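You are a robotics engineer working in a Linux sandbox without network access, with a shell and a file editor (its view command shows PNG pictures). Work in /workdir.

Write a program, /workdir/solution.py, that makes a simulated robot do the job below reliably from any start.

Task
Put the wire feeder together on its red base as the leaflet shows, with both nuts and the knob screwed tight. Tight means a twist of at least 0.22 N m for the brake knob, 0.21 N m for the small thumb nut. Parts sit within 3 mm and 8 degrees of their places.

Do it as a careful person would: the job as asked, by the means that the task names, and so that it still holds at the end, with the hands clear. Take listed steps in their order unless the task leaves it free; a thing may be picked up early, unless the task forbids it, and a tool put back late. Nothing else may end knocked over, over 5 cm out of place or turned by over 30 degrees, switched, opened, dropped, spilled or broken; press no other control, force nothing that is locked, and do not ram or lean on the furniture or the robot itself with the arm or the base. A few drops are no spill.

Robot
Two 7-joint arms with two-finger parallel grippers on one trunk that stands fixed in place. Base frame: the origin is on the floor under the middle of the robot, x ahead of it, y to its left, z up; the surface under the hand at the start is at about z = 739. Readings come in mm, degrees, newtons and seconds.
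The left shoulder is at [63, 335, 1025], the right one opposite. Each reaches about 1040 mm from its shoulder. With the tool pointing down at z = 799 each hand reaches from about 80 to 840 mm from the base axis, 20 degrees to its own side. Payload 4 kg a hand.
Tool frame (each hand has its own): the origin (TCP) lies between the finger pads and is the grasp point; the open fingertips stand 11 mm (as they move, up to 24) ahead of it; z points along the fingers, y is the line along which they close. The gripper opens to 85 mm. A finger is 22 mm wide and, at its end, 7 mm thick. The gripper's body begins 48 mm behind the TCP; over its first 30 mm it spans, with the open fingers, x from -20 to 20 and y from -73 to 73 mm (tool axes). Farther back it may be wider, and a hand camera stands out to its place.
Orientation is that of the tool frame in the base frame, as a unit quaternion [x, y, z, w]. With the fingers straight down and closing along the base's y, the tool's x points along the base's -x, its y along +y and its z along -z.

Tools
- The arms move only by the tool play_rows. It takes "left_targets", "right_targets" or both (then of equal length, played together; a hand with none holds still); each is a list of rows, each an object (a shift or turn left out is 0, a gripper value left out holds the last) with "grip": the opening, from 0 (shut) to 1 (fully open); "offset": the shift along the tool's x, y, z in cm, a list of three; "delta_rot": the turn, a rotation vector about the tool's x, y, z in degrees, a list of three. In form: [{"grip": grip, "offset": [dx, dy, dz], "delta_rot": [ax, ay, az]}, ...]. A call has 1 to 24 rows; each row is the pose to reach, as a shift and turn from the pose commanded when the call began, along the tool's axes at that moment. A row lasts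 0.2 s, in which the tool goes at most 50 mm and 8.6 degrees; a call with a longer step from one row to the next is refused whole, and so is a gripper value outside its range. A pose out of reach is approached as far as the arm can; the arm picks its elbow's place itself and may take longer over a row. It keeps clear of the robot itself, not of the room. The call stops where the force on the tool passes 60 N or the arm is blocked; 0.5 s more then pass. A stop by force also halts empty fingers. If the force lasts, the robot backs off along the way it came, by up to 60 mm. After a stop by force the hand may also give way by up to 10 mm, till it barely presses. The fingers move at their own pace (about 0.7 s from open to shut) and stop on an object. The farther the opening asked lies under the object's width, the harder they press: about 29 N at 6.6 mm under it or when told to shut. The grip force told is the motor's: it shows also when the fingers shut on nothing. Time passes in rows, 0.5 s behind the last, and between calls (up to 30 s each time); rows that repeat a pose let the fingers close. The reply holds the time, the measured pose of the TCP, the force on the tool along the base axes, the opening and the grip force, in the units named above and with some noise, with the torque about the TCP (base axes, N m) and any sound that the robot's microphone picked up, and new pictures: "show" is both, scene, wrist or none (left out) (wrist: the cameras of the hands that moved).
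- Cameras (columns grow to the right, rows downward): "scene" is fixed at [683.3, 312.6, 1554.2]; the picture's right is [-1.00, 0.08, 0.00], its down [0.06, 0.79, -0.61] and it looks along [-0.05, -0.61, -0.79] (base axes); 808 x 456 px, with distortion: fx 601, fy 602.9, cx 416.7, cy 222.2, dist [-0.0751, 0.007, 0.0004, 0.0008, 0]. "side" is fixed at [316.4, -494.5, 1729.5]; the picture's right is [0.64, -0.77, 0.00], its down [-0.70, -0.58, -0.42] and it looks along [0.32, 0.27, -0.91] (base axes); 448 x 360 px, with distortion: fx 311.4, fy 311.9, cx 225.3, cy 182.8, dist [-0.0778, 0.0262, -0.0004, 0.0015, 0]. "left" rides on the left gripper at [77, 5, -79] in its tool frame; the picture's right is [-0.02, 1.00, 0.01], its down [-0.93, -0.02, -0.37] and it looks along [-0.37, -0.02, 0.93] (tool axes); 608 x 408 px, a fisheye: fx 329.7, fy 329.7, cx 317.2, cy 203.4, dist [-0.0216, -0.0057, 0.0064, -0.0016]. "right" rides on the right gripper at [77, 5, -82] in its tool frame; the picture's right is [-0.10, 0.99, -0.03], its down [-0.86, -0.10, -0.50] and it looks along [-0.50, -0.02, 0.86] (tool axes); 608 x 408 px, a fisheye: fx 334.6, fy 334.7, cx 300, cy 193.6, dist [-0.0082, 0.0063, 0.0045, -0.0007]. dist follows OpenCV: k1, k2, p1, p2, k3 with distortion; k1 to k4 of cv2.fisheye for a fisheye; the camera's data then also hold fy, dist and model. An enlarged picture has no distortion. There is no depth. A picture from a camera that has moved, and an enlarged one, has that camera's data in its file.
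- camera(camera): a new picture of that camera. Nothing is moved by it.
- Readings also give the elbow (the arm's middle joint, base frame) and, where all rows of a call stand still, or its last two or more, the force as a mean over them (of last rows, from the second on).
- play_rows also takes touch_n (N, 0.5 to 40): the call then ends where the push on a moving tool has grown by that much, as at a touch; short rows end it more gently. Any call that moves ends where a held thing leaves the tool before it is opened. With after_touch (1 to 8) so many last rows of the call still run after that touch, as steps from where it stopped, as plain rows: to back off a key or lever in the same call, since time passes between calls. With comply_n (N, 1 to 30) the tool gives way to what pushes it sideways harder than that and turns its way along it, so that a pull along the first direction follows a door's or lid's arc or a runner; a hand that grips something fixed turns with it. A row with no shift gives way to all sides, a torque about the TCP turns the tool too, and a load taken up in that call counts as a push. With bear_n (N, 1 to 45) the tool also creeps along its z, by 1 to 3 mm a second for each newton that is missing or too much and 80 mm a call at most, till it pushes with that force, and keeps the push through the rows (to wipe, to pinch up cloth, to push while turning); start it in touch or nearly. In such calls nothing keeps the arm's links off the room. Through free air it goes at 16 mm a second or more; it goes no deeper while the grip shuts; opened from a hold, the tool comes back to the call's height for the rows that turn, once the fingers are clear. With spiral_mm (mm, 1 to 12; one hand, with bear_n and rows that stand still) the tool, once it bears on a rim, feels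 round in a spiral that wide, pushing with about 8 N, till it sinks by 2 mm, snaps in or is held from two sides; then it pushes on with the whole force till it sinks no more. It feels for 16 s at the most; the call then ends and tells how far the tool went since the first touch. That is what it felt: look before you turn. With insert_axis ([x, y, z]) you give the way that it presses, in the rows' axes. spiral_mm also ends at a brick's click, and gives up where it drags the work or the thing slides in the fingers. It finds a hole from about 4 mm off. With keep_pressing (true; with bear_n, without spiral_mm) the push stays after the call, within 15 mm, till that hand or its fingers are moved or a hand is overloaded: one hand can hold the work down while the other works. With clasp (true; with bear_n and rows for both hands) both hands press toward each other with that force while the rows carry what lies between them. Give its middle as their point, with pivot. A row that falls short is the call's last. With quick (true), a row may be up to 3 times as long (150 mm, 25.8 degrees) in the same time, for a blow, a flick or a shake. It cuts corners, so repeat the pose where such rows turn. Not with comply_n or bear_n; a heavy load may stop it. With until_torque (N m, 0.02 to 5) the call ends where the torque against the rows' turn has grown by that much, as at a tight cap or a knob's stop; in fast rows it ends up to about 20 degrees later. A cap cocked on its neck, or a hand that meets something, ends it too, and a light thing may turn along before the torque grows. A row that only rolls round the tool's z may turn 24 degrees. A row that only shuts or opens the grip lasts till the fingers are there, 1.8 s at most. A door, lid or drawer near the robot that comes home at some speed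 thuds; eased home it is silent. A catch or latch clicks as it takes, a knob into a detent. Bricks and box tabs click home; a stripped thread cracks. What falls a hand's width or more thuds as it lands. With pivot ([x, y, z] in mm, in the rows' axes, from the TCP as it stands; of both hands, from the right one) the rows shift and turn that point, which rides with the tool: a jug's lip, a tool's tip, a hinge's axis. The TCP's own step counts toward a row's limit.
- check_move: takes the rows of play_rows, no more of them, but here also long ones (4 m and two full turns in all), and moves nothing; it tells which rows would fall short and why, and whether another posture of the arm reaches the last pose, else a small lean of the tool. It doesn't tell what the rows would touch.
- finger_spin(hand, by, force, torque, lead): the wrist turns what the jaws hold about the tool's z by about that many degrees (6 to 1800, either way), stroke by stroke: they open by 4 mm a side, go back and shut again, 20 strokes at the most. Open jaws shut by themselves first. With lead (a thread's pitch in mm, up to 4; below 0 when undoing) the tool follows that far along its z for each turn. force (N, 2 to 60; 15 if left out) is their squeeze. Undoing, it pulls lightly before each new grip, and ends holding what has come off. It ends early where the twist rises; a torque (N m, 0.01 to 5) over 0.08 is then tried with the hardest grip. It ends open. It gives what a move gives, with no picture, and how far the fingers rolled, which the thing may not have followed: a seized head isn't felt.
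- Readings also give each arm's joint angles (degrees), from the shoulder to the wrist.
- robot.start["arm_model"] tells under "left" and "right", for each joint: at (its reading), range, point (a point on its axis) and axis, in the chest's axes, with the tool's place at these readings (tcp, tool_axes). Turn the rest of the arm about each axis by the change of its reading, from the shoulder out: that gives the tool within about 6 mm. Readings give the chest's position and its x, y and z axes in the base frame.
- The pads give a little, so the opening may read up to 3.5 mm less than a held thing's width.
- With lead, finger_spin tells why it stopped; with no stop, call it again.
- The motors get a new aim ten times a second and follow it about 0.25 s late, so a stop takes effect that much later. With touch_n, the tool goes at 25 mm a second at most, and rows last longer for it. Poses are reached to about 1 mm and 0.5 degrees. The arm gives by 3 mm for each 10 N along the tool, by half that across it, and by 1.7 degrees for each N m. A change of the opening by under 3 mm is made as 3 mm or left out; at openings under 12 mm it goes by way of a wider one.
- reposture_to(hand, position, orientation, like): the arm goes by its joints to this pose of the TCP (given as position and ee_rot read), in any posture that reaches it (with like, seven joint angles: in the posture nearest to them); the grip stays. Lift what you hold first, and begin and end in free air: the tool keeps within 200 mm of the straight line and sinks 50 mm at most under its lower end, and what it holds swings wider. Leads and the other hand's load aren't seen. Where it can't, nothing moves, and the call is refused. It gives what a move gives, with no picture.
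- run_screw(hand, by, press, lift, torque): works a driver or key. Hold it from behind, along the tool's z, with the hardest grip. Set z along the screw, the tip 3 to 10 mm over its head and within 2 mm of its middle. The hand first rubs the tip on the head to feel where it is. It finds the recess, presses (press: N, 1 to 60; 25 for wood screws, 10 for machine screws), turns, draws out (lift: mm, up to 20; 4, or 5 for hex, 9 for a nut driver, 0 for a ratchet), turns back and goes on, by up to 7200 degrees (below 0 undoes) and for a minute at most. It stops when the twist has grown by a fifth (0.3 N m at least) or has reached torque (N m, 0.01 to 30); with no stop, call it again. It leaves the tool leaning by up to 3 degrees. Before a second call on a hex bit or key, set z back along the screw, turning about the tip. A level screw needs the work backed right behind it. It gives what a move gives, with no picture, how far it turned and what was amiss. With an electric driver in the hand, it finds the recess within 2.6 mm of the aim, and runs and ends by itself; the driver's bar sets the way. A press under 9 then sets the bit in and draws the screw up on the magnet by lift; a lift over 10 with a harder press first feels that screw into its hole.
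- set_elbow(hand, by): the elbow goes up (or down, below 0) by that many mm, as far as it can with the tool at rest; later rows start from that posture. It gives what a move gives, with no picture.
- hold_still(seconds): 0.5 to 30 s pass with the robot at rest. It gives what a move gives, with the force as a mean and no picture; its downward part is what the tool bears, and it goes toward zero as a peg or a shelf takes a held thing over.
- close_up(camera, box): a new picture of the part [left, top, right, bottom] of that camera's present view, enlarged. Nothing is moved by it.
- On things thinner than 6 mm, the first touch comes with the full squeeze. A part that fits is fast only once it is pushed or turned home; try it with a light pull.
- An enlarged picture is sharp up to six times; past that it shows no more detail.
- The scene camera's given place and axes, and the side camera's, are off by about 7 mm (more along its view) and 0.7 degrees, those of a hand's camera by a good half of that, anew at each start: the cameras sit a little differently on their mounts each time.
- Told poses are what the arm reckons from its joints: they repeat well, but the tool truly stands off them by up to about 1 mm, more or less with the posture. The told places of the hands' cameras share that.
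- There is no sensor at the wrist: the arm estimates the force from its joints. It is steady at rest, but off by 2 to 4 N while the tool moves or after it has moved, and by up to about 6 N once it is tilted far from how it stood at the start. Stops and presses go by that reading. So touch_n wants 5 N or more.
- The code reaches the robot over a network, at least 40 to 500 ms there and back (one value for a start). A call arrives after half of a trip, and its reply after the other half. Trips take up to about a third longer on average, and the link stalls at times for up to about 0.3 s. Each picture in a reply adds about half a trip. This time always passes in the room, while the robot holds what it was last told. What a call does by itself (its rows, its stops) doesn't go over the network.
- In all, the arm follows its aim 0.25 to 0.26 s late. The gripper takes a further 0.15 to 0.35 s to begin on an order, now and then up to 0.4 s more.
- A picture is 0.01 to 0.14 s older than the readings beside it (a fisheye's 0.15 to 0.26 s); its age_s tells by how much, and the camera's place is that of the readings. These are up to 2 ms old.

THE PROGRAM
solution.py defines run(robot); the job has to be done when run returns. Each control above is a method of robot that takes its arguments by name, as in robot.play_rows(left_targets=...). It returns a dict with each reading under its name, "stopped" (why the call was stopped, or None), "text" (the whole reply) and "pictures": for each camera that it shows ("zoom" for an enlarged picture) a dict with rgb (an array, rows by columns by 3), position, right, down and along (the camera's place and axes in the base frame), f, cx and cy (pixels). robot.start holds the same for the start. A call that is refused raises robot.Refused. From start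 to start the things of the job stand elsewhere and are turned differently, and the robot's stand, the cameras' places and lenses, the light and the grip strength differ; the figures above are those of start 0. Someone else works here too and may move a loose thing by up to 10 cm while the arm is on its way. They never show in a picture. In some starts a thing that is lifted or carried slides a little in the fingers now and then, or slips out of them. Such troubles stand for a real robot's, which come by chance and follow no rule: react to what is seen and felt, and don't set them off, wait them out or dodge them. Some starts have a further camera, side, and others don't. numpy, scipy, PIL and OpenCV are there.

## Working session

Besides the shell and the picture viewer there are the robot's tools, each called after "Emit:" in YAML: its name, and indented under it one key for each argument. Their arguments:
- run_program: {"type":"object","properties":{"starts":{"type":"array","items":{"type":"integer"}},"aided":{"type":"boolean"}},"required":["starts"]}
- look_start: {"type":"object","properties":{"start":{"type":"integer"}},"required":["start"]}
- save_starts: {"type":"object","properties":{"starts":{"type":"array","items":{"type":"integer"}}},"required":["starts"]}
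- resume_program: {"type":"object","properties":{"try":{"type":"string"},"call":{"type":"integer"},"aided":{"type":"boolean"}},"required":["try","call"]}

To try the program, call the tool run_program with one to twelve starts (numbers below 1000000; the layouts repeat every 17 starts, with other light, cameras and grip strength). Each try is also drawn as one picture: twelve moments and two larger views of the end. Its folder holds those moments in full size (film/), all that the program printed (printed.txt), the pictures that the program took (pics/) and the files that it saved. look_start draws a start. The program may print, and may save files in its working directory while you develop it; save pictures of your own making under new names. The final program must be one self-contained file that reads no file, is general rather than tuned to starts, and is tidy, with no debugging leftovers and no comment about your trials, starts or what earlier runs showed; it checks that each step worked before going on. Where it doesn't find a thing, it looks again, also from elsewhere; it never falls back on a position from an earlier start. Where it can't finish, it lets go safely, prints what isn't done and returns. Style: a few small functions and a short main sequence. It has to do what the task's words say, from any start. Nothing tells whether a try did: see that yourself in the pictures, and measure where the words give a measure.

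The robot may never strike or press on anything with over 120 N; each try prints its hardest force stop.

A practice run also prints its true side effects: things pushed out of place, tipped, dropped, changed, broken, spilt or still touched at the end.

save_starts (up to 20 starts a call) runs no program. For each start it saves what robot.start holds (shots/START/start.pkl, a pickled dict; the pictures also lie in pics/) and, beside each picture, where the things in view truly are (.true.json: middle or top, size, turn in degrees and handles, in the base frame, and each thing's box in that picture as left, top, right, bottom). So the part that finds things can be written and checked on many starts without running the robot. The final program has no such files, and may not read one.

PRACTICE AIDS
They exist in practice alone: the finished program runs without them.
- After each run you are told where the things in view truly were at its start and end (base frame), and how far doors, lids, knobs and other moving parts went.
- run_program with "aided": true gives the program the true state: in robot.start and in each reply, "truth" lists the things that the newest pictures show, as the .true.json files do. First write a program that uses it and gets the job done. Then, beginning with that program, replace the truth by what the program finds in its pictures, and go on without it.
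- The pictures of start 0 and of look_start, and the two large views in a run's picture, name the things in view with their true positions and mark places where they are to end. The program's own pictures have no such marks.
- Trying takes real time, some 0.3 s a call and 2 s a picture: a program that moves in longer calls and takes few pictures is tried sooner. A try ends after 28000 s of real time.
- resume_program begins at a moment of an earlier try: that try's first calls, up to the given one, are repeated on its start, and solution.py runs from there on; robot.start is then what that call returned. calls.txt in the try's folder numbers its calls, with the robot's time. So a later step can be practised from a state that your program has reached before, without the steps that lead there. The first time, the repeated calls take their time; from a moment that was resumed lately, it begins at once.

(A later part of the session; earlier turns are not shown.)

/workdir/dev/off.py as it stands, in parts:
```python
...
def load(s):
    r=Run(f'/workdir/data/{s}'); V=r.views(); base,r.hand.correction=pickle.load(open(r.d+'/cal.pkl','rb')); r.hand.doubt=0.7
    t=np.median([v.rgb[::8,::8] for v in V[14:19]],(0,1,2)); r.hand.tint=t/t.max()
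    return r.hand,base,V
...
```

Emit:
run_program:
  starts: [133,130]

```text
start 133: the program ran to its end; ended at 1778 s after 924 calls; force stops 0; side effects: pressed on wallx- with the arm or base; picture: runs/051_start133/film.png
truly, at the start (base frame, mm): feeder base middle [622.0, -200.0, 774.0], turned -92.0 degrees; cork brake ring middle [792.0, -69.0, 742.0], turned -101.0 degrees; feed spool middle [761.0, 22.0, 752.0], turned 112.0 degrees; wide pressure ring middle [535.0, -269.0, 742.0], turned -52.0 degrees; brass bush middle [585.0, -369.0, 742.0], turned 124.0 degrees; grooved roller middle [867.0, 93.0, 743.0], turned -135.0 degrees; brass bush middle [418.0, -378.0, 742.0], turned -125.0 degrees; grooved roller middle [644.0, -426.0, 743.0], turned 44.0 degrees; brass bush middle [640.0, -469.0, 742.0], turned -134.0 degrees; grooved roller middle [559.0, 86.0, 743.0], turned -121.0 degrees; brass bush middle [456.0, -362.0, 742.0], turned -59.0 degrees; grooved roller middle [505.0, -81.0, 743.0], turned -22.0 degrees; brass bush middle [436.0, 22.0, 742.0], turned 51.0 degrees; grooved roller middle [881.0, -475.0, 743.0], turned 136.0 degrees; wire guide middle [516.0, 12.0, 755.0], turned 112.0 degrees; wire guide middle [737.0, -391.0, 755.0], turned -9.0 degrees
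truly, at the end (base frame, mm): feeder base middle [621.0, -199.0, 774.0], turned -92.0 degrees; cork brake ring middle [625.0, -101.0, 752.0], turned -101.0 degrees; feed spool middle [625.0, -101.0, 772.0], turned 124.0 degrees; wide pressure ring middle [625.0, -101.0, 792.0], turned 28.0 degrees; brass bush middle [607.0, -259.0, 752.0], turned -125.0 degrees; grooved roller middle [630.0, -280.0, 764.0], turned 162.0 degrees; brass bush middle [633.0, -197.0, 752.0], turned -104.0 degrees; grooved roller middle [608.0, -217.0, 764.0], turned 125.0 degrees; brass bush middle [630.0, -280.0, 752.0], turned -58.0 degrees; grooved roller middle [631.0, -239.0, 764.0], turned 92.0 degrees; brass bush middle [608.0, -217.0, 752.0], turned 7.0 degrees; grooved roller middle [633.0, -197.0, 764.0], turned -38.0 degrees; brass bush middle [632.0, -239.0, 752.0], turned 23.0 degrees; grooved roller middle [607.0, -258.0, 764.0], turned -164.0 degrees; wire guide middle [623.0, -151.0, 765.0], turned 88.0 degrees; wire guide middle [616.0, -325.0, 765.0], turned 88.0 degrees
Setback: the arm was stopped: stopped (right hand): the arm was blocked (upper arm on something outside); the commanded pose is now the measured one.
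Setback: the arm was stopped: stopped (right hand): the arm was blocked (upper arm on something outside); the commanded pose is now the measured one.
Setback: the arm was stopped: stopped (right hand): the arm was blocked (upper arm on something outside); the commanded pose is now the measured one.
Setback: the arm was stopped: stopped (right hand): the arm was blocked (upper arm on something outside); the commanded pose is now the measured one.
Setback: the arm was stopped: stopped (right hand): the arm was blocked (upper arm on something outside); the commanded pose is now the measured one.
Setback: the arm was stopped: stopped (right hand): the arm was blocked (upper arm on something outside); the commanded pose is now the measured one.
Setback: the arm was stopped: stopped (right hand): the arm was blocked (upper arm on something outside); the commanded pose is now the measured one.
Setback: the arm was stopped: stopped (right hand): the arm was blocked (upper arm on something outside); the commanded pose is now the measured one.
Setback: the arm was stopped: stopped (right hand): the arm was blocked (upper arm on something outside); the commanded pose is now the measured one.
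Setback: the arm was stopped: stopped (right hand): the held thing left the tool; the commanded pose is now the measured one.
The feeder is put together and tight.
fitted 19 calls 914 time 1778.1 elbow 40

start 130: the program ran to its end; ended at 2027 s after 989 calls; force stops 0; side effects: none; picture: runs/051_start130/film.png
truly, at the start (base frame, mm): feeder base middle [595.0, -152.0, 769.0], turned -97.0 degrees; cork brake ring middle [731.0, -130.0, 736.0], turned -93.0 degrees; feed spool middle [512.0, 157.0, 747.0], turned 9.0 degrees; wide pressure ring middle [421.0, -22.0, 736.0], turned -124.0 degrees; brass bush middle [500.0, -282.0, 737.0], turned 24.0 degrees; grooved roller middle [774.0, -474.0, 738.0], turned 5.0 degrees; brass bush middle [434.0, -178.0, 737.0], turned 44.0 degrees; grooved roller middle [753.0, -306.0, 738.0], turned 87.0 degrees; brass bush middle [447.0, -327.0, 737.0], turned -178.0 degrees; grooved roller middle [750.0, -82.0, 738.0], turned 69.0 degrees; brass bush middle [803.0, -509.0, 737.0], turned -36.0 degrees; grooved roller middle [829.0, 90.0, 738.0], turned 104.0 degrees; brass bush middle [627.0, -477.0, 737.0], turned -88.0 degrees; grooved roller middle [721.0, -387.0, 738.0], turned -114.0 degrees; wire guide middle [770.0, 82.0, 749.0], turned 29.0 degrees; wire guide middle [449.0, -89.0, 749.0], turned 180.0 degrees
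truly, at the end (base frame, mm): feeder base middle [594.0, -151.0, 769.0], turned -97.0 degrees; cork brake ring middle [607.0, -55.0, 747.0], turned -87.0 degrees; feed spool middle [606.0, -55.0, 767.0], turned 0.0 degrees; wide pressure ring middle [607.0, -55.0, 787.0], turned -86.0 degrees; brass bush middle [601.0, -191.0, 747.0], turned 22.0 degrees; grooved roller middle [601.0, -191.0, 759.0], turned 111.0 degrees; brass bush middle [580.0, -167.0, 747.0], turned 76.0 degrees; grooved roller middle [580.0, -168.0, 759.0], turned 12.0 degrees; brass bush middle [606.0, -150.0, 747.0], turned -147.0 degrees; grooved roller middle [575.0, -208.0, 759.0], turned 84.0 degrees; brass bush middle [595.0, -232.0, 747.0], turned -14.0 degrees; grooved roller middle [596.0, -232.0, 759.0], turned 38.0 degrees; brass bush middle [575.0, -208.0, 747.0], turned -51.0 degrees; grooved roller middle [606.0, -150.0, 759.0], turned -84.0 degrees; wire guide middle [578.0, -276.0, 760.0], turned 83.0 degrees; wire guide middle [599.0, -104.0, 760.0], turned -97.0 degrees
Setback: the fingers did not get hold of the brass bush.
Setback: the thumb nut is not in the fingers.
The feeder is put together and tight.
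fitted 19 calls 989 time 2027.3 elbow 142
```

```bash
cd /workdir && grep -n -E "ELBOW|SETBACK|stop:|REFUSED|survey" runs/051_start133/log.txt | cut -c1-260 | head -60
```

```text
2:c61 z18 survey base [621.44 -199.54 736.73] -91.74 1.0412 parts bush(584,-369) bush(640,-469) bush(417,-378) bush(455,-362) bush(435,23) roller(867,93) roller(643,-426) roller(558,87) roller(504,-80) roller(881,-475) guide(515,13) guide(736,-390) cover(731,-
127:c249 z59 REFUSED reposture_to it found no way there; nothing moved [-15.8, 52.3, -0.3, 86.9, -86.5, 14.1, 103.1] [-14.37 49.53 0. 94. 71.28 -12.41 -57.42] [757.45 -443.72 814.69]
128:c250 z59 stop: reposture_to stopped (right hand): the arm was blocked (upper arm on something outside) [791.7 -414.1 835.] [17.6 26.4 22.5] w 22.5
129:c250 z59 ELBOW near wall 52 [352.9, -508.9, 1268.0] [-30.5, 55.1, -30.0, 88.5, -72.7, -4.0, 107.6]
130:c250 z59 SETBACK the arm was stopped: stopped (right hand): the arm was blocked (upper arm on something outside); the commanded pose is now the measured one [0.38] [0.47]
131:c251 z59 stop: play_rows stopped in row 1 (right hand): the arm was blocked (upper arm on something outside) [777.3 -433.6 806.8] [1.3 3.3 -4.] w 22.5
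134:c252 z59 stop: reposture_to stopped (right hand): the arm was blocked (upper arm on something outside) [801.9 -379.7 837.5] [0.3 -1.9 -4.6] w 22.5
135:c252 z59 SETBACK the arm was stopped: stopped (right hand): the arm was blocked (upper arm on something outside); the commanded pose is now the measured one [0.38] [0.47]
136:c253 z59 stop: play_rows stopped in row 1 (right hand): the arm was blocked (upper arm on something outside) [823.2 -310. 891.4] [3.2 6.7 2.5] w 22.5
139:c254 z59 stop: reposture_to stopped (right hand): the arm was blocked (upper arm on something outside) [833.3 -280.3 918.2] [-7.7 -21.6 -10.1] w 22.5
140:c254 z59 SETBACK the arm was stopped: stopped (right hand): the arm was blocked (upper arm on something outside); the commanded pose is now the measured one [0.38] [0.47]
141:c255 z59 stop: play_rows stopped in row 1 (right hand): the arm was blocked (upper arm on something outside) [837.3 -265.2 939.9] [-3.9 -16.3 -6.9] w 22.5
144:c256 z59 stop: reposture_to stopped (right hand): the arm was blocked (upper arm on something outside) [854.8 -259. 985.9] [-6.4 -16.4 -18.] w 22.5
145:c256 z59 SETBACK the arm was stopped: stopped (right hand): the arm was blocked (upper arm on something outside); the commanded pose is now the measured one [0.38] [0.47]
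146:c257 z59 stop: play_rows stopped in row 1 (right hand): the arm was blocked (upper arm on something outside) [860.1 -254.5 994.5] [-0.1 -21.8 -13.5] w 22.5
149:c258 z59 stop: reposture_to stopped (right hand): the arm was blocked (upper arm on something outside) [861.3 -198.5 1123.8] [-3.8 -0.8 6.7] w 22.5
150:c258 z59 SETBACK the arm was stopped: stopped (right hand): the arm was blocked (upper arm on something outside); the commanded pose is now the measured one [0.38] [0.47]
151:c259 z59 stop: play_rows stopped in row 1 (right hand): the arm was blocked (upper arm on something outside) [860.7 -200.1 1158.3] [-6.9 -8.2 -3.2] w 22.5
154:c260 z59 stop: reposture_to stopped (right hand): the arm was blocked (upper arm on something outside) [762.3 -140.8 1433.9] [-7.7 4.4 -3.7] w 22.5
155:c260 z59 ELBOW near wall 40 [261.9, -509.2, 1347.8] [-39.1, 40.8, -87.6, 70.2, 55.5, 12.5, 178.4]
156:c260 z59 SETBACK the arm was stopped: stopped (right hand): the arm was blocked (upper arm on something outside); the commanded pose is now the measured one [0.38] [0.47]
157:c261 z59 stop: play_rows stopped in row 1 (right hand): the arm was blocked (upper arm on something outside) [758.9 -166.7 1445.9] [20.5 -26. -20.] w 22.5
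160:c261 z59 REFUSED reposture_to it found no way there; nothing moved [-40.9, 37.4, -87.0, 69.3, 57.4, 15.8, 178.6] [-7.63 41.5 0. 118.9 -0. -22.4 0.] [646.16 -408.5 813.8]
161:c261 z59 REFUSED reposture_to it found no way there; nothing moved [-40.9, 37.4, -87.0, 69.3, 57.4, 15.8, 178.6] [2.46 33.03 0. 94.1 74.61 -24.07 27.14] [779.66 -177.26 1044.]
162:c262 z59 stop: reposture_to stopped (right hand): the arm was blocked (upper arm on something outside) [723.9 -189. 1501.8] [6.3 -17.8 -10.5] w 22.5
163:c262 z59 SETBACK the arm was stopped: stopped (right hand): the arm was blocked (upper arm on something outside); the commanded pose is now the measured one [0.38] [0.47]
164:c263 z59 stop: play_rows stopped in row 1 (right hand): the arm was blocked (upper arm on something outside) [714.8 -192.9 1517.9] [-5.9 10.5 5.6] w 22.5
167:c263 z59 REFUSED reposture_to it found no way there; nothing moved [-46.7, 29.3, -91.3, 68.1, 62.2, 19.7, 177.8] [-7.63 41.5 0. 118.9 -0. -22.4 0.] [646.16 -408.5 813.8]
168:c263 z59 REFUSED reposture_to it found no way there; nothing moved [-46.7, 29.3, -91.3, 68.1, 62.2, 19.7, 177.8] [1.44 28.86 0. 93.5 79.1 -22.57 25.31] [778.95 -195.22 1091.12]
169:c264 z59 stop: reposture_to stopped (right hand): the arm was blocked (upper arm on something outside) [736.4 -242.4 1505.2] [4.7 -9.7 -4.9] w 22.5
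170:c264 z59 SETBACK the arm was stopped: stopped (right hand): the arm was blocked (upper arm on something outside); the commanded pose is now the measured one [0.38] [0.47]
171:c265 z59 stop: play_rows stopped in row 1 (right hand): the arm was blocked (upper arm on something outside) [739.9 -254.1 1502.7] [4.7 -9.1 -6.5] w 22.5
174:c265 z59 REFUSED reposture_to it found no way there; nothing moved [-48.8, 27.8, -85.5, 68.1, 64.3, 19.3, 176.5] [-7.63 41.5 0. 118.9 -0. -22.4 0.] [646.16 -408.5 813.8]
175:c265 z59 REFUSED reposture_to it found no way there; nothing moved [-48.8, 27.8, -85.5, 68.1, 64.3, 19.3, 176.5] [-1.2 28.97 -0. 93.5 79. -21.08 26.95] [786.25 -235.98 1087.06]
176:c266 z59 stop: reposture_to stopped (right hand): the arm was blocked (upper arm on something outside) [742.9 -263.7 1501.7] [3.2 -7.3 -4.9] w 22.5
177:c266 z59 SETBACK the arm was stopped: stopped (right hand): the arm was blocked (upper arm on something outside); the commanded pose is now the measured one [0.38] [0.47]
178:c267 z59 stop: play_rows stopped in row 1 (right hand): the arm was blocked (upper arm on something outside) [744.4 -268.5 1500.7] [2.3 -5.9 -4.4] w 22.5
181:c267 z59 REFUSED reposture_to it found no way there; nothing moved [-48.9, 27.7, -84.8, 67.5, 64.8, 20.4, 176.5] [-7.63 41.5 0. 118.9 -0. -22.4 0.] [646.16 -408.5 813.8]
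182:c267 z59 REFUSED reposture_to it found no way there; nothing moved [-48.9, 27.7, -84.8, 67.5, 64.8, 20.4, 176.5] [-1.51 29.02 0. 93.2 80.36 -20.62 25.98] [787.5 -241.65 1086.08]
183:c269 z59 REFUSED reposture_to it found no way there; nothing moved [-2.3, 29.2, -0.8, 93.1, 80.4, -20.8, 26.4] [-7.63 41.5 0. 118.9 -0. -22.4 0.] [646.16 -408.5 813.8]
187:c319 z73 survey base [621.48 -199.62 736.73] -91.74 1.0412 parts roller(867,93) roller(657,-409) guide(516,13) guide(736,-390) cover(731,-199) nut(575,39) nut(608,-547) ring(792,-68) spool(761,22) ring(535,-269) knob(516,-190)
275:c449 z100 stop: reposture_to stopped (right hand): the held thing left the tool [621.4 -455.4 811.6] [-0.4 0.7 -0.4] w 0.0
276:c449 z100 SETBACK the arm was stopped: stopped (right hand): the held thing left the tool; the commanded pose is now the measured one [0.28 0.3 0.01 0.38] [0.56 0.18 0.21 0.3]
278:c494 z114 survey base [621.62 -199.82 736.73] -91.74 1.0412 parts nut(610,-477) nut(575,39) ring(792,-68) spool(761,22) ring(535,-269) knob(516,-190)
288:c509 z117 stop: play_rows stopped in row 13 (right hand): the force on the tool changed by as much as was asked [599.4 -184.2 815.6] [-0.9 -0.7 -1.3] w 26.9
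315:c576 z117 stop: play_rows stopped in row 2 (right hand): the torque grew by the amount asked [599.3 -183.8 807.5] [-1.2 -2. -0.5] w 26.9
317:c578 z117 stop: play_rows stopped in row 4 (right hand): the torque grew by the amount asked [599.4 -183.7 807.7] [-0.7 -0.5 -0.4] w 26.5
319:c580 z117 stop: play_rows stopped in row 2 (right hand): the torque grew by the amount asked [599.5 -183.5 808.1] [-1. -1.8 -0.5] w 26.9
321:c582 z117 stop: play_rows stopped in row 6 (right hand): the torque grew by the amount asked [599.2 -184. 808.1] [-2.8 -0.1 0.3] w 26.9
323:c584 z117 stop: play_rows stopped in row 2 (right hand): the torque grew by the amount asked [599.3 -184. 807.9] [-1.2 0.9 0.] w 26.9
337:c610 z122 stop: play_rows stopped in row 9 (right hand): the force on the tool changed by as much as was asked [595.7 -292.2 815.4] [-1.3 -0.5 -0.9] w 26.5
364:c676 z122 stop: play_rows stopped in row 3 (right hand): the torque grew by the amount asked [594.9 -291. 808.] [-1.3 0.4 -1.1] w 26.9
366:c678 z122 stop: play_rows stopped in row 2 (right hand): the torque grew by the amount asked [595. -290.8 808.1] [-1. 0. -0.8] w 26.9
368:c680 z122 stop: play_rows stopped in row 2 (right hand): the torque grew by the amount asked [594.7 -291.2 807.6] [-1.7 -1.4 1.9] w 26.9
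370:c682 z122 stop: play_rows stopped in row 12 (right hand): the torque grew by the amount asked [594.6 -291.6 807.5] [-1.4 -0.8 -0.7] w 26.9
372:c684 z122 stop: play_rows stopped in row 2 (right hand): the torque grew by the amount asked [594.5 -290.9 808.1] [-0.3 -0.2 -0.5] w 26.9
454:c819 z144 stop: play_rows stopped in row 16 (right hand): the force on the tool changed by as much as was asked [624.4 -101.6 832.9] [-1. -1.4 0.3] w 34.9
484:c898 z144 stop: play_rows stopped in row 3 (right hand): the torque grew by the amount asked [624.4 -101.5 825.3] [-1.3 -0.7 0.2] w 34.9
486:c900 z144 stop: play_rows stopped in row 2 (right hand): the torque grew by the amount asked [624.4 -101.7 825.7] [-1.2 -0.3 -0.3] w 34.9
488:c902 z144 stop: play_rows stopped in row 2 (right hand): the torque grew by the amount asked [624.4 -101.5 825.9] [-1.7 -1. 0.1] w 34.4
```

```bash
cd /workdir && cat src/50_base.py
```

```text
# ---------------------------------------------------------------- finding the base

WORK_MIDDLE, WORK_REACH = (650, -160), 650


def scan_table(hand, variant):
    """Overlapping pictures of the whole work area; each variant takes them from other places."""
    views, columns = [], list(enumerate(np.linspace(-1, 1, 7)))
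    for x_eye, x_target, row in ((400, 500, columns), (540, 820, columns[::-1])):
        for number, across in row:
            stagger = 35 * (-1) ** (number + variant)
            eye = np.array([x_eye + stagger, -10 + 230 * across, TABLE_GUESS + 450 + 30 * (variant % 3)])
            target = np.array([x_target, -130 + 470 * across, TABLE_GUESS])
            sight = target - eye
            tilt = 12 + math.degrees(math.acos(-unit(sight)[2]))
            T = hand.viewpoint(target, norm(sight), bearing(sight), tilt)
            if hand.posture(T) is not None:
                hand.swing_to(T)
                views.append(hand.look(target, 0.55 * norm(sight)))
    return views


def spot_base(views):
    """The place, direction (but for a half turn) and rough scale of the long red plate."""
    chart, votes, found = Chart((*WORK_MIDDLE, TABLE_GUESS + PLATE_TOP), WORK_REACH, 3), 0, []
    for view in views:
        red, valid = redness(chart.laid(view, view.rgb)), chart.laid(view, view.clear) > 0
        votes = votes + valid * np.sign(red - np.median(red[valid]) - 0.16)
    around = chart.cell * np.stack(np.meshgrid(range(-60, 61), range(-60, 61), 0), -1)[:, :, 0]
    for turn, scale in itertools.product(range(0, 180, 2), (0.93, 0.98, 1.03, 1.08)):
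        T = pose(turn=(0, 0, turn), scale=scale)
        outside = (abs(moved(inv(T), around)) - PLATE[-1])[..., :2].max(-1)
        plate, rim = outside < 0, abs(outside - 10) < 10
        likeness = cv2.filter2D(np.float32(votes > 0), -1, plate / plate.sum() - rim / rim.sum())
        found += [(score, nudged(T, (*at[:2], TABLE_GUESS))) for score, at in chart.peaks(likeness, 0.35)]
    if not found:
        raise Setback("the red base is not in sight")
    return best_first(found)[0][1]


def find_base(views):
    guess = spot_base(views)
    fits = [fit_outlines(views, BASE_OUTLINES, lambda x: nudged(guess, x[:3], (0, 0, flip + x[3]), 1 + x[4]),
                         (10, 10, 10, 5, 0.05), (20, 12, 8)) for flip in (0, 180)]
    return max(fits, key=lambda fit: fit[1].sum())[0]


def find_base_again(views, base):
    seen = spot_base(views)
    turn = (bearing(seen[:, 0]) - bearing(base[:, 0]) + 90) % 180 - 90
    guess = nudged(base, (*(seen - base)[:2, 3], 0), (0, 0, turn))
    return fit_outlines(views, BASE_OUTLINES, lambda x: nudged(guess, (x[0], x[1], 0), (0, 0, x[2])), (10, 10, 5), (20, 10, 5))[0]


def calibrate(hand, base, far_views):
    """Looks at the base from all sides, and finds how the camera truly sits and where the base is."""
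    middle, views = moved(base, (0, 0, PLATE_TOP)), list(far_views)
    for distance, turn, tilt in ((240, 135, 0), (310, 45, 0), (240, -45, 0), (260, -80, 45), (310, -135, 0)):
        T = hand.drawn_back(hand.viewpoint(middle, distance, hand.outward(middle) + turn, tilt), 0, 660, 0)
        if hand.posture(T) is not None:
            hand.swing_to(T)
            views.append(hand.look(middle, 160))

    def place(x):
        hand.correction = pose(x[5:8], x[8:])
        return nudged(base, x[:3], (0, 0, x[3]), 1 + x[4])

    base, support = fit_outlines(views, BASE_OUTLINES, place, (10, 10, 10, 5, 0.05, 5, 5, 5, 1, 1, 1), (24, 14, 8, 4, 3))
    if support.mean() < 0.5:
        raise Setback("the pictures of the base do not agree")
    table = np.median([view.rgb[::8, ::8] for view in views[len(far_views):]], (0, 1, 2))
    hand.doubt, hand.tint = 0.7, table / table.max()
    return base
```

```bash
cd /workdir && sed -n 116,133p runs/051_start133/log.txt | cut -c1-260; grep -h REFUSED runs/04[0-9]*/log.txt runs/03[0-9]*/log.txt 2>/dev/null | cut -c1-200 | wc -l;  grep REFUSED runs/04[0-9]*/log.txt runs/03[0-9]*/log.txt | sed 's/REFUSED reposture_to//; s/it found no way there; nothing moved//; s/log.txt//' | cut -c1-210 | head -40
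```

```text
c231 z56 put_on: over seat 0.69
c233 z56 .glide let_go off [0.14 -0.1 -0.05] rot [0.25 -0.05 -0.24] F [-0.6, -1.1, -0.6] q3 2.4
c235 z57 base d [-0.11 0.16] 0.03 sup [0.93 0.28 0.94 0.93 0.86 0.98 0.98 0.98] True
c237 z58 height 0.39 sup [0.98 0.84] True
c237 z58 ROLLER (57.3, -11.5)
c243 z59 inspect [881.23 -475.31] moved [0.23 -0.31] up 1 sup [1. 0.65] True
c243 z59 take tilt 42 bank 0 open 8.0 q [-14. 68. 11. 59. -68. 31. 83.]
c244 z59 .glide reach_down off [-0.1 -0.3 0.01] rot [-0.02 0.2 0.06] F [0.7, -2.3, -0.3] q3 7.4
c245 z59 .glide reach_down off [0.1 0.1 0.4] rot [-0.06 0.19 0.17] F [-0.2, -1.8, -2.0] q3 7.1
c247 z59 .glide take off [-0.2 0.1 0.2] rot [-0.12 0.18 0.02] F [0.0, -1.0, -0.5] q3 10.0
c247 z59 set_down [657.34 -410. 743.28] 1
c249 z59 REFUSED reposture_to it found no way there; nothing moved [-15.8, 52.3, -0.3, 86.9, -86.5, 14.1, 103.1] [-14.37 49.53 0. 94. 71.28 -12.41 -57.42] [757.45 -443.72 814.69]
c250 z59 stop: reposture_to stopped (right hand): the arm was blocked (upper arm on something outside) [791.7 -414.1 835.] [17.6 26.4 22.5] w 22.5
c250 z59 ELBOW near wall 52 [352.9, -508.9, 1268.0] [-30.5, 55.1, -30.0, 88.5, -72.7, -4.0, 107.6]
c250 z59 SETBACK the arm was stopped: stopped (right hand): the arm was blocked (upper arm on something outside); the commanded pose is now the measured one [0.38] [0.47]
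c251 z59 stop: play_rows stopped in row 1 (right hand): the arm was blocked (upper arm on something outside) [777.3 -433.6 806.8] [1.3 3.3 -4.] w 22.5
c251 z59 .glide level_to off [-14.4 -19.5 -52.2] rot [-5.3 3.16 -2.15] F [1.3, 3.3, -4.0] q3 -26.6
c251 z59 set_down [657.34 -410. 743.28] 1
24
runs/047_start116/:c251 z59   [-16.0, 52.2, -0.7, 86.9, -85.0, 13.8, 101.8] [-14.4 49.47 0. 94.22 70.27 -12.43 -56.67] [756.64 -444.09 814.75]
runs/047_start116/:c251 z59   [-16.0, 52.2, -0.7, 86.9, -85.0, 13.8, 101.8] [-14.99 50.84 0. 90.56 -24.42 0.75 39.46] [748.86 -512.7 800.84]
runs/047_start118/:c126 z34   [-3.5, 37.3, -0.1, 104.2, -4.3, 18.4, -53.1] [-3.46 42.73 -0. 111.22 -81.62 -30.46 40.53] [610.93 -518.78 821.98]
runs/048_start106/:c709 z187   [52.8, 37.7, -0.3, 119.3, -81.8, -25.0, -125.5] [30.38 50.15 0. 115.49 -0. -40.64 0.] [624.68 1.02 812.37]
runs/048_start106/:c709 z187   [52.8, 37.7, -0.3, 119.3, -81.8, -25.0, -125.5] [41.7 43.92 -0. 117.4 -40.82 -32.75 -62.89] [577.85 -15.26 824.07]
runs/048_start106/:c887 z225   [41.8, 39.1, -0.5, 111.0, 89.8, 15.1, -120.4] [45.36 38.36 -0. 115.77 36.95 -10.92 -68.58] [437.58 102.53 818.88]
runs/048_start106/:c2076 z487   [36.3, 39.4, 0.4, 97.0, 9.9, 35.2, -21.1] [41.25 38.63 0. 113.66 -83.65 -15.03 64.13] [530.43 -23.58 814.66]
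runs/048_start106/:c2077 z487   [38.2, 39.1, -0.3, 105.3, -36.3, 10.1, 21.3] [41.25 38.63 0. 113.66 -83.65 -15.03 64.13] [530.43 -23.58 814.66]
runs/048_start114/:c531 z128   [-14.0, 40.9, 1.2, 95.2, 21.6, 34.3, -10.6] [-12.74 39.34 0. 112.2 -80.64 -16.56 73.18] [597.26 -540.74 819.91]
runs/048_start114/:c532 z128   [-14.3, 40.1, -0.6, 103.9, -25.4, 8.3, 27.6] [-12.74 39.34 0. 112.2 -80.64 -16.56 73.18] [597.26 -540.74 819.91]
runs/048_start114/:c855 z198   [20.2, 40.5, -0.1, 106.6, 77.5, 2.2, -78.9] [20.28 49.04 -0. 117.22 -0. -41.25 0.] [665.95 -106.12 817.86]
runs/048_start114/:c855 z198   [20.2, 40.5, -0.1, 106.6, 77.5, 2.2, -78.9] [20.27 44.77 0. 111.91 38.81 -19.55 -39.53] [610.09 -57.62 799.06]
runs/049_start111/:c1457 z0   [35.7, 40.7, 0.5, 96.5, 11.6, 33.7, -13.2] [41.98 39.73 -0. 112.87 -77.94 -13.87 63.77] [529.08 -5.6 809.69]
runs/049_start111/:c1458 z0   [37.0, 40.3, -2.0, 104.6, -27.7, 9.4, 20.7] [41.98 39.73 -0. 112.87 -77.94 -13.87 63.77] [529.08 -5.6 809.69]
runs/032_start25/:c836 z199   [3.5, 45.4, 0.6, 88.5, 28.3, 37.5, -13.6] [0.49 42.66 0. 108.44 -81.44 -19.69 75.6] [652.32 -428.12 811.44]
runs/032_start25/:c837 z199   [0.3, 44.1, -1.7, 98.6, -21.8, 8.4, 27.3] [0.49 42.66 0. 108.44 -81.44 -19.69 75.6] [652.32 -428.12 811.44]
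runs/035_start31/:c288 z75   [16.5, 53.8, 2.0, 90.1, -69.2, -21.2, 46.4] [-1.36 48.81 0. 76.24 -2.89 50.89 -18.84] [656.26 -332.03 812.81]
runs/035_start31/:c951 z256   [39.9, 39.2, 0.7, 100.8, 25.2, 41.0, -52.9] [49.92 39.31 0. 110.29 83.33 2.91 -132.77] [445.76 104.09 811.6]
runs/035_start31/:c953 z256   [50.8, 39.2, 1.2, 110.2, 77.4, 2.6, -126.9] [60.26 49.54 0. 120.86 -82.83 -53.23 11.65] [488.87 -75.19 810.22]
runs/035_start42/:c1049 z270   [-3.3, 36.8, 0.0, 106.7, 75.3, -10.1, -63.1] [12.52 46.34 0. 62.06 0.06 56.61 -0.24] [726.7 -182.3 917.25]
runs/035_start46/:c1019 z242   [20.0, 55.8, 2.9, 79.9, -79.7, -10.6, 66.2] [17.36 58.58 0. 52.9 -7.31 59.23 -38.72] [720.34 -88.04 825.57]
runs/035_start46/:c1019 z242   [20.0, 55.8, 2.9, 79.9, -79.7, -10.6, 66.2] [18. 57.18 0. 66.4 -41.29 23.8 12.36] [794.96 -4.49 844.06]
runs/036_start58/:c344 z81   [37.2, 78.5, 0.3, 22.4, -6.6, 37.4, 9.2] [38.43 51.96 -0. 86.28 85.31 -2.32 -82.76] [637.88 144.4 819.4]
runs/036_start58/:c345 z81   [38.2, 65.3, 1.0, 54.0, 37.6, 18.0, -35.7] [38.43 51.96 -0. 86.28 85.31 -2.32 -82.76] [637.88 144.4 819.4]
```

```bash
cd /workdir; cat src/10_geometry.py | sed -n 1,101p
```

```text
"""Assembles the wire feeder on its red base, in the order of the leaflet.

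Lengths are in mm and angles in degrees; a pose is a 4 x 4 matrix in the robot's base frame.
The kit is described at its nominal size; the pose of a thing also holds the kit's measured scale.
"""
import contextlib
import functools
import itertools
import math
from dataclasses import dataclass

import cv2
import numpy as np
from numpy.linalg import inv, norm
from scipy import ndimage
from scipy.optimize import least_squares
from scipy.spatial import cKDTree
from scipy.spatial.transform import Rotation


class Setback(Exception):
    """A step did not work out; it may be tried again after a new look."""


def best_first(scored):
    return sorted(scored, key=lambda item: -item[0])


# ---------------------------------------------------------------- geometry

def pose(shift=(0, 0, 0), turn=(0, 0, 0), scale=1.0):
    T = np.eye(4)
    T[:3, :3] = scale * cv2.Rodrigues(np.radians(np.array(turn, float)))[0]
    T[:3, 3] = shift
    return T


def moved(T, points):
    return np.asarray(points, float) @ T[:3, :3].T + T[:3, 3]


def nudged(T, shift=(0, 0, 0), turn=(0, 0, 0), scale=1.0):
    """T shifted, and turned about its own origin, along the base axes."""
    return pose(T[:3, 3] + shift, turn, scale) @ pose(-T[:3, 3]) @ T


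def lifted(T, by):
    return nudged(T, (0, 0, by))


def apart(A, B):
    return norm(A[:3, 3] - B[:3, 3])


def way_between(A, B):
    """The shift and the turn from A to B, along the axes of A."""
    way = inv(A) @ B
    return way[:3, 3], Rotation.from_matrix(way[:3, :3]).as_rotvec(degrees=True)


def bearing(v):
    return math.degrees(math.atan2(v[1], v[0]))


def wrapped(angle):
    return (angle + 180) % 360 - 180


def unit(v):
    return v / norm(v, axis=-1, keepdims=True)


def roll_bend_roll(T):
    """The turns about z, y and z that make up the turn of T; the first is under a right angle."""
    roll = (bearing(T[:, 2]) + 90) % 180 - 90
    T = pose(turn=(0, 0, -roll)) @ T
    return roll, bearing((T[2, 2], T[0, 2])), bearing((T[1, 1], T[1, 0]))


def tool_pose(position, heading, tilt=0.0):
    """Fingers down, the camera on the side of `heading`, the fingers then swung that way by `tilt`."""
    return pose(position, (0, 0, heading)) @ pose(turn=(180, 0, 0)) @ pose(turn=(0, tilt, 0))


def lathe(*rings, at=(0, 0)):
    """Points of upright circles, each given as (radius, height)."""
    a = np.linspace(0, 2 * np.pi, 48, endpoint=False)
    return np.concatenate([np.c_[at[0] + r * np.cos(a), at[1] + r * np.sin(a), 0 * a + z] for r, z in rings])


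def block(x, y, z):
    return np.array(list(itertools.product(x, y, z)), float)


def filled(corners, step):
    """Points all over the faces of a block, which may taper."""
    grid = block(*(np.linspace(0, 1, math.ceil(side / step) + 1) for side in np.ptp(corners, axis=0)))
    grid = grid[(grid % 1 == 0).any(1)]
    return (1 - abs(grid[:, None] - block((0, 1), (0, 1), (0, 1)))).prod(2) @ corners
```

```bash
cd /workdir
cat dev/off.py | head -60; python3 - <<'EOF'
import pickle
s=pickle.load(open('/workdir/runs/051_start133/start.pkl','rb'))
m=s['arm_model']['right']
print(type(m), m.keys() if isinstance(m,dict) else len(m))
print(str(m)[:1500])
EOF
```

```text
import sys,glob,json,pickle,time; sys.path.insert(0,'/workdir/dev')
from sol import *; from mont import mont; from truth import truth
from PIL import Image
np.set_printoptions(suppress=True,linewidth=220,precision=2)
def pic(f):
    c=json.load(open(f[:-4]+'.json')); c['rgb']=np.array(Image.open(f).convert('RGB')); return c
class Fake:
    def __init__(s,n): s.start=pickle.load(open(f'/workdir/shots/{n}/start.pkl','rb'))
def bgr(a): return np.clip(a,0,255).astype(np.uint8)[...,::-1].copy()
def draw(v,T,solids,im=None,col=(255,255,0)):
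    im=bgr(v.rgb*(0.6+0.4*v.clear[...,None])) if im is None else im
    for s in [s for s in solids if not turned_away(T,s,v.eye)]:
        for p in v.pixels(moved(T,v.outline(T,s)[0])): cv2.circle(im,(int(p[0]+.5),int(p[1]+.5)),1,col,-1)
    return im
def small(im,k): return cv2.resize(im,None,fx=k,fy=k,interpolation=cv2.INTER_AREA)
class Run:
    def __init__(s,d):
        s.d=d; s.start=pickle.load(open(d+'/start.pkl','rb')); s.hand=Hand(s,'right'); s.files=sorted(glob.glob(d+'/pics/*zoom*.png'))
    def views(s,a=0,b=None): return [View(s.hand,pic(f)) for f in s.files[a:b]]
def rv(T): return Rotation.from_matrix(T[:3,:3]/norm(T[:3,0])).as_rotvec(degrees=True)
def load(s):
    r=Run(f'/workdir/data/{s}'); V=r.views(); base,r.hand.correction=pickle.load(open(r.d+'/cal.pkl','rb')); r.hand.doubt=0.7
    t=np.median([v.rgb[::8,::8] for v in V[14:19]],(0,1,2)); r.hand.tint=t/t.max()
    return r.hand,base,V
import sol,os
def bench_of(s,fresh=False):
    hand,base,V=load(s); b=Bench(hand); f=f'/workdir/data/bench{s}.pkl'
    if fresh or not os.path.exists(f):
        sol.scan_table=lambda *a:V[:14]; sol.find_base=lambda *a:0; sol.calibrate=lambda *a:base
        hand.park=lambda:0; hand.grip=lambda w:0
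        b.survey(); d=dict(b.__dict__); d.pop('hand'); d.pop('views'); d['loose']=[(LEAFLET.index(p.kind),p.T) for p in b.loose]; pickle.dump(d,open(f,'wb'))
    b.__dict__.update(pickle.load(open(f,'rb'))); b.loose=[Part(LEAFLET[i],T) for i,T in b.loose]; hand.wall=b.walls[0]
    return b
def looks(d,why=None):
    r=Run(d); L=pickle.load(open(d+'/looks.pkl','rb')); out=[]
    files=sorted(r.files,key=lambda f:int(os.path.basename(f).split('_')[0]))
    for i,(l,f) in enumerate(zip(L,files)):
        if why is None or l['why']==why or (not isinstance(why,str) and i in why):
            h=Hand(r,'right'); h.width,h.correction,h.tint,h.doubt=l['width'],l['correction'],l['tint'],l['doubt']
            mk=lambda q:Part(LEAFLET[q[0]],q[1].copy()) if q else None
            l=dict(l,i=i,view=View(h,pic(f)),hand=h,part=mk(l['part']),load=mk(l['load']),fitted=[mk(q) for q in l['fitted']],file=f); yield l
def surveys(d):
    """lists of look dicts, one per survey; all with the calibrated camera"""
    d=glob.glob('/workdir/runs/'+d.replace('s','_start'))[0]; L=pickle.load(open(d+'/looks.pkl','rb')); G=[]
    for i,l in enumerate(L):
        if l['why']=='scan_table':
            if i==0 or L[i-1]['why']!='scan_table' or len(G[-1])==14: G.append([])
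            G[-1].append(i)
    for g in G:
        LL=list(looks(d,g))
        for l in LL: l['hand'].correction,l['hand'].tint=L[-1]['correction'],L[-1]['tint']; l['base']=l['base'] if l['base'] is not None else L[19]['base']
        yield LL
def state(d,call):
    """the bench as saved last before this call"""
    f=max((f for f in glob.glob(d+'/state*.pkl') if int(f.split('state')[-1][:-4])<=call),key=lambda f:int(f.split('state')[-1][:-4])); S=pickle.load(open(f,'rb'))
    h=Hand.__new__(Hand); h.__dict__.update(S.pop('hand')); b=Bench(h); b.__dict__.update(S); b.loose,b.fitted=([Part(LEAFLET[i],T) for i,T in L] for L in (b.loose,b.fitted)); h.wall=b.walls[0]; h.senses=np.array([1,1,-1,1,-1,1,-1]); return b
<class 'dict'> dict_keys(['at', 'range', 'point', 'axis', 'slides', 'tcp', 'tool_axes'])
{'at': [24.86, 25.82, 63.0, 89.28, -23.29, 79.26, -139.78], 'range': [[-175.0, 175.0], [-126.0, 126.0], [-175.0, 175.0], [2.0, 145.0], [-175.0, 175.0], [-117.0, 117.0], [-175.0, 175.0]], 'point': [[60.0, -330.0, -128.4], [62.3, -334.9, 0.0], [148.1, -302.1, 189.4], [234.6, -258.8, 376.3], [394.4, -386.2, 334.9], [474.0, -453.3, 315.2], [474.2, -453.1, 147.7]], 'axis': [[0.0, 0.0, 1.0], [-0.4205, 0.9073, 0.0], [-0.3952, -0.1831, -0.9002], [0.5368, 0.7492, -0.388], [-0.7504, 0.6342, 0.1865], [0.6456, 0.7637, 0.0004], [-0.0001, -0.0004, 1.0]], 'slides': [False, False, False, False, False, False, False], 'tcp': [474.2, -453.0, 5.7], 'tool_axes': [[-1.0, -0.0002, -0.0001], [-0.0002, 1.0, 0.0004], [0.0001, 0.0004, -1.0]]}
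```

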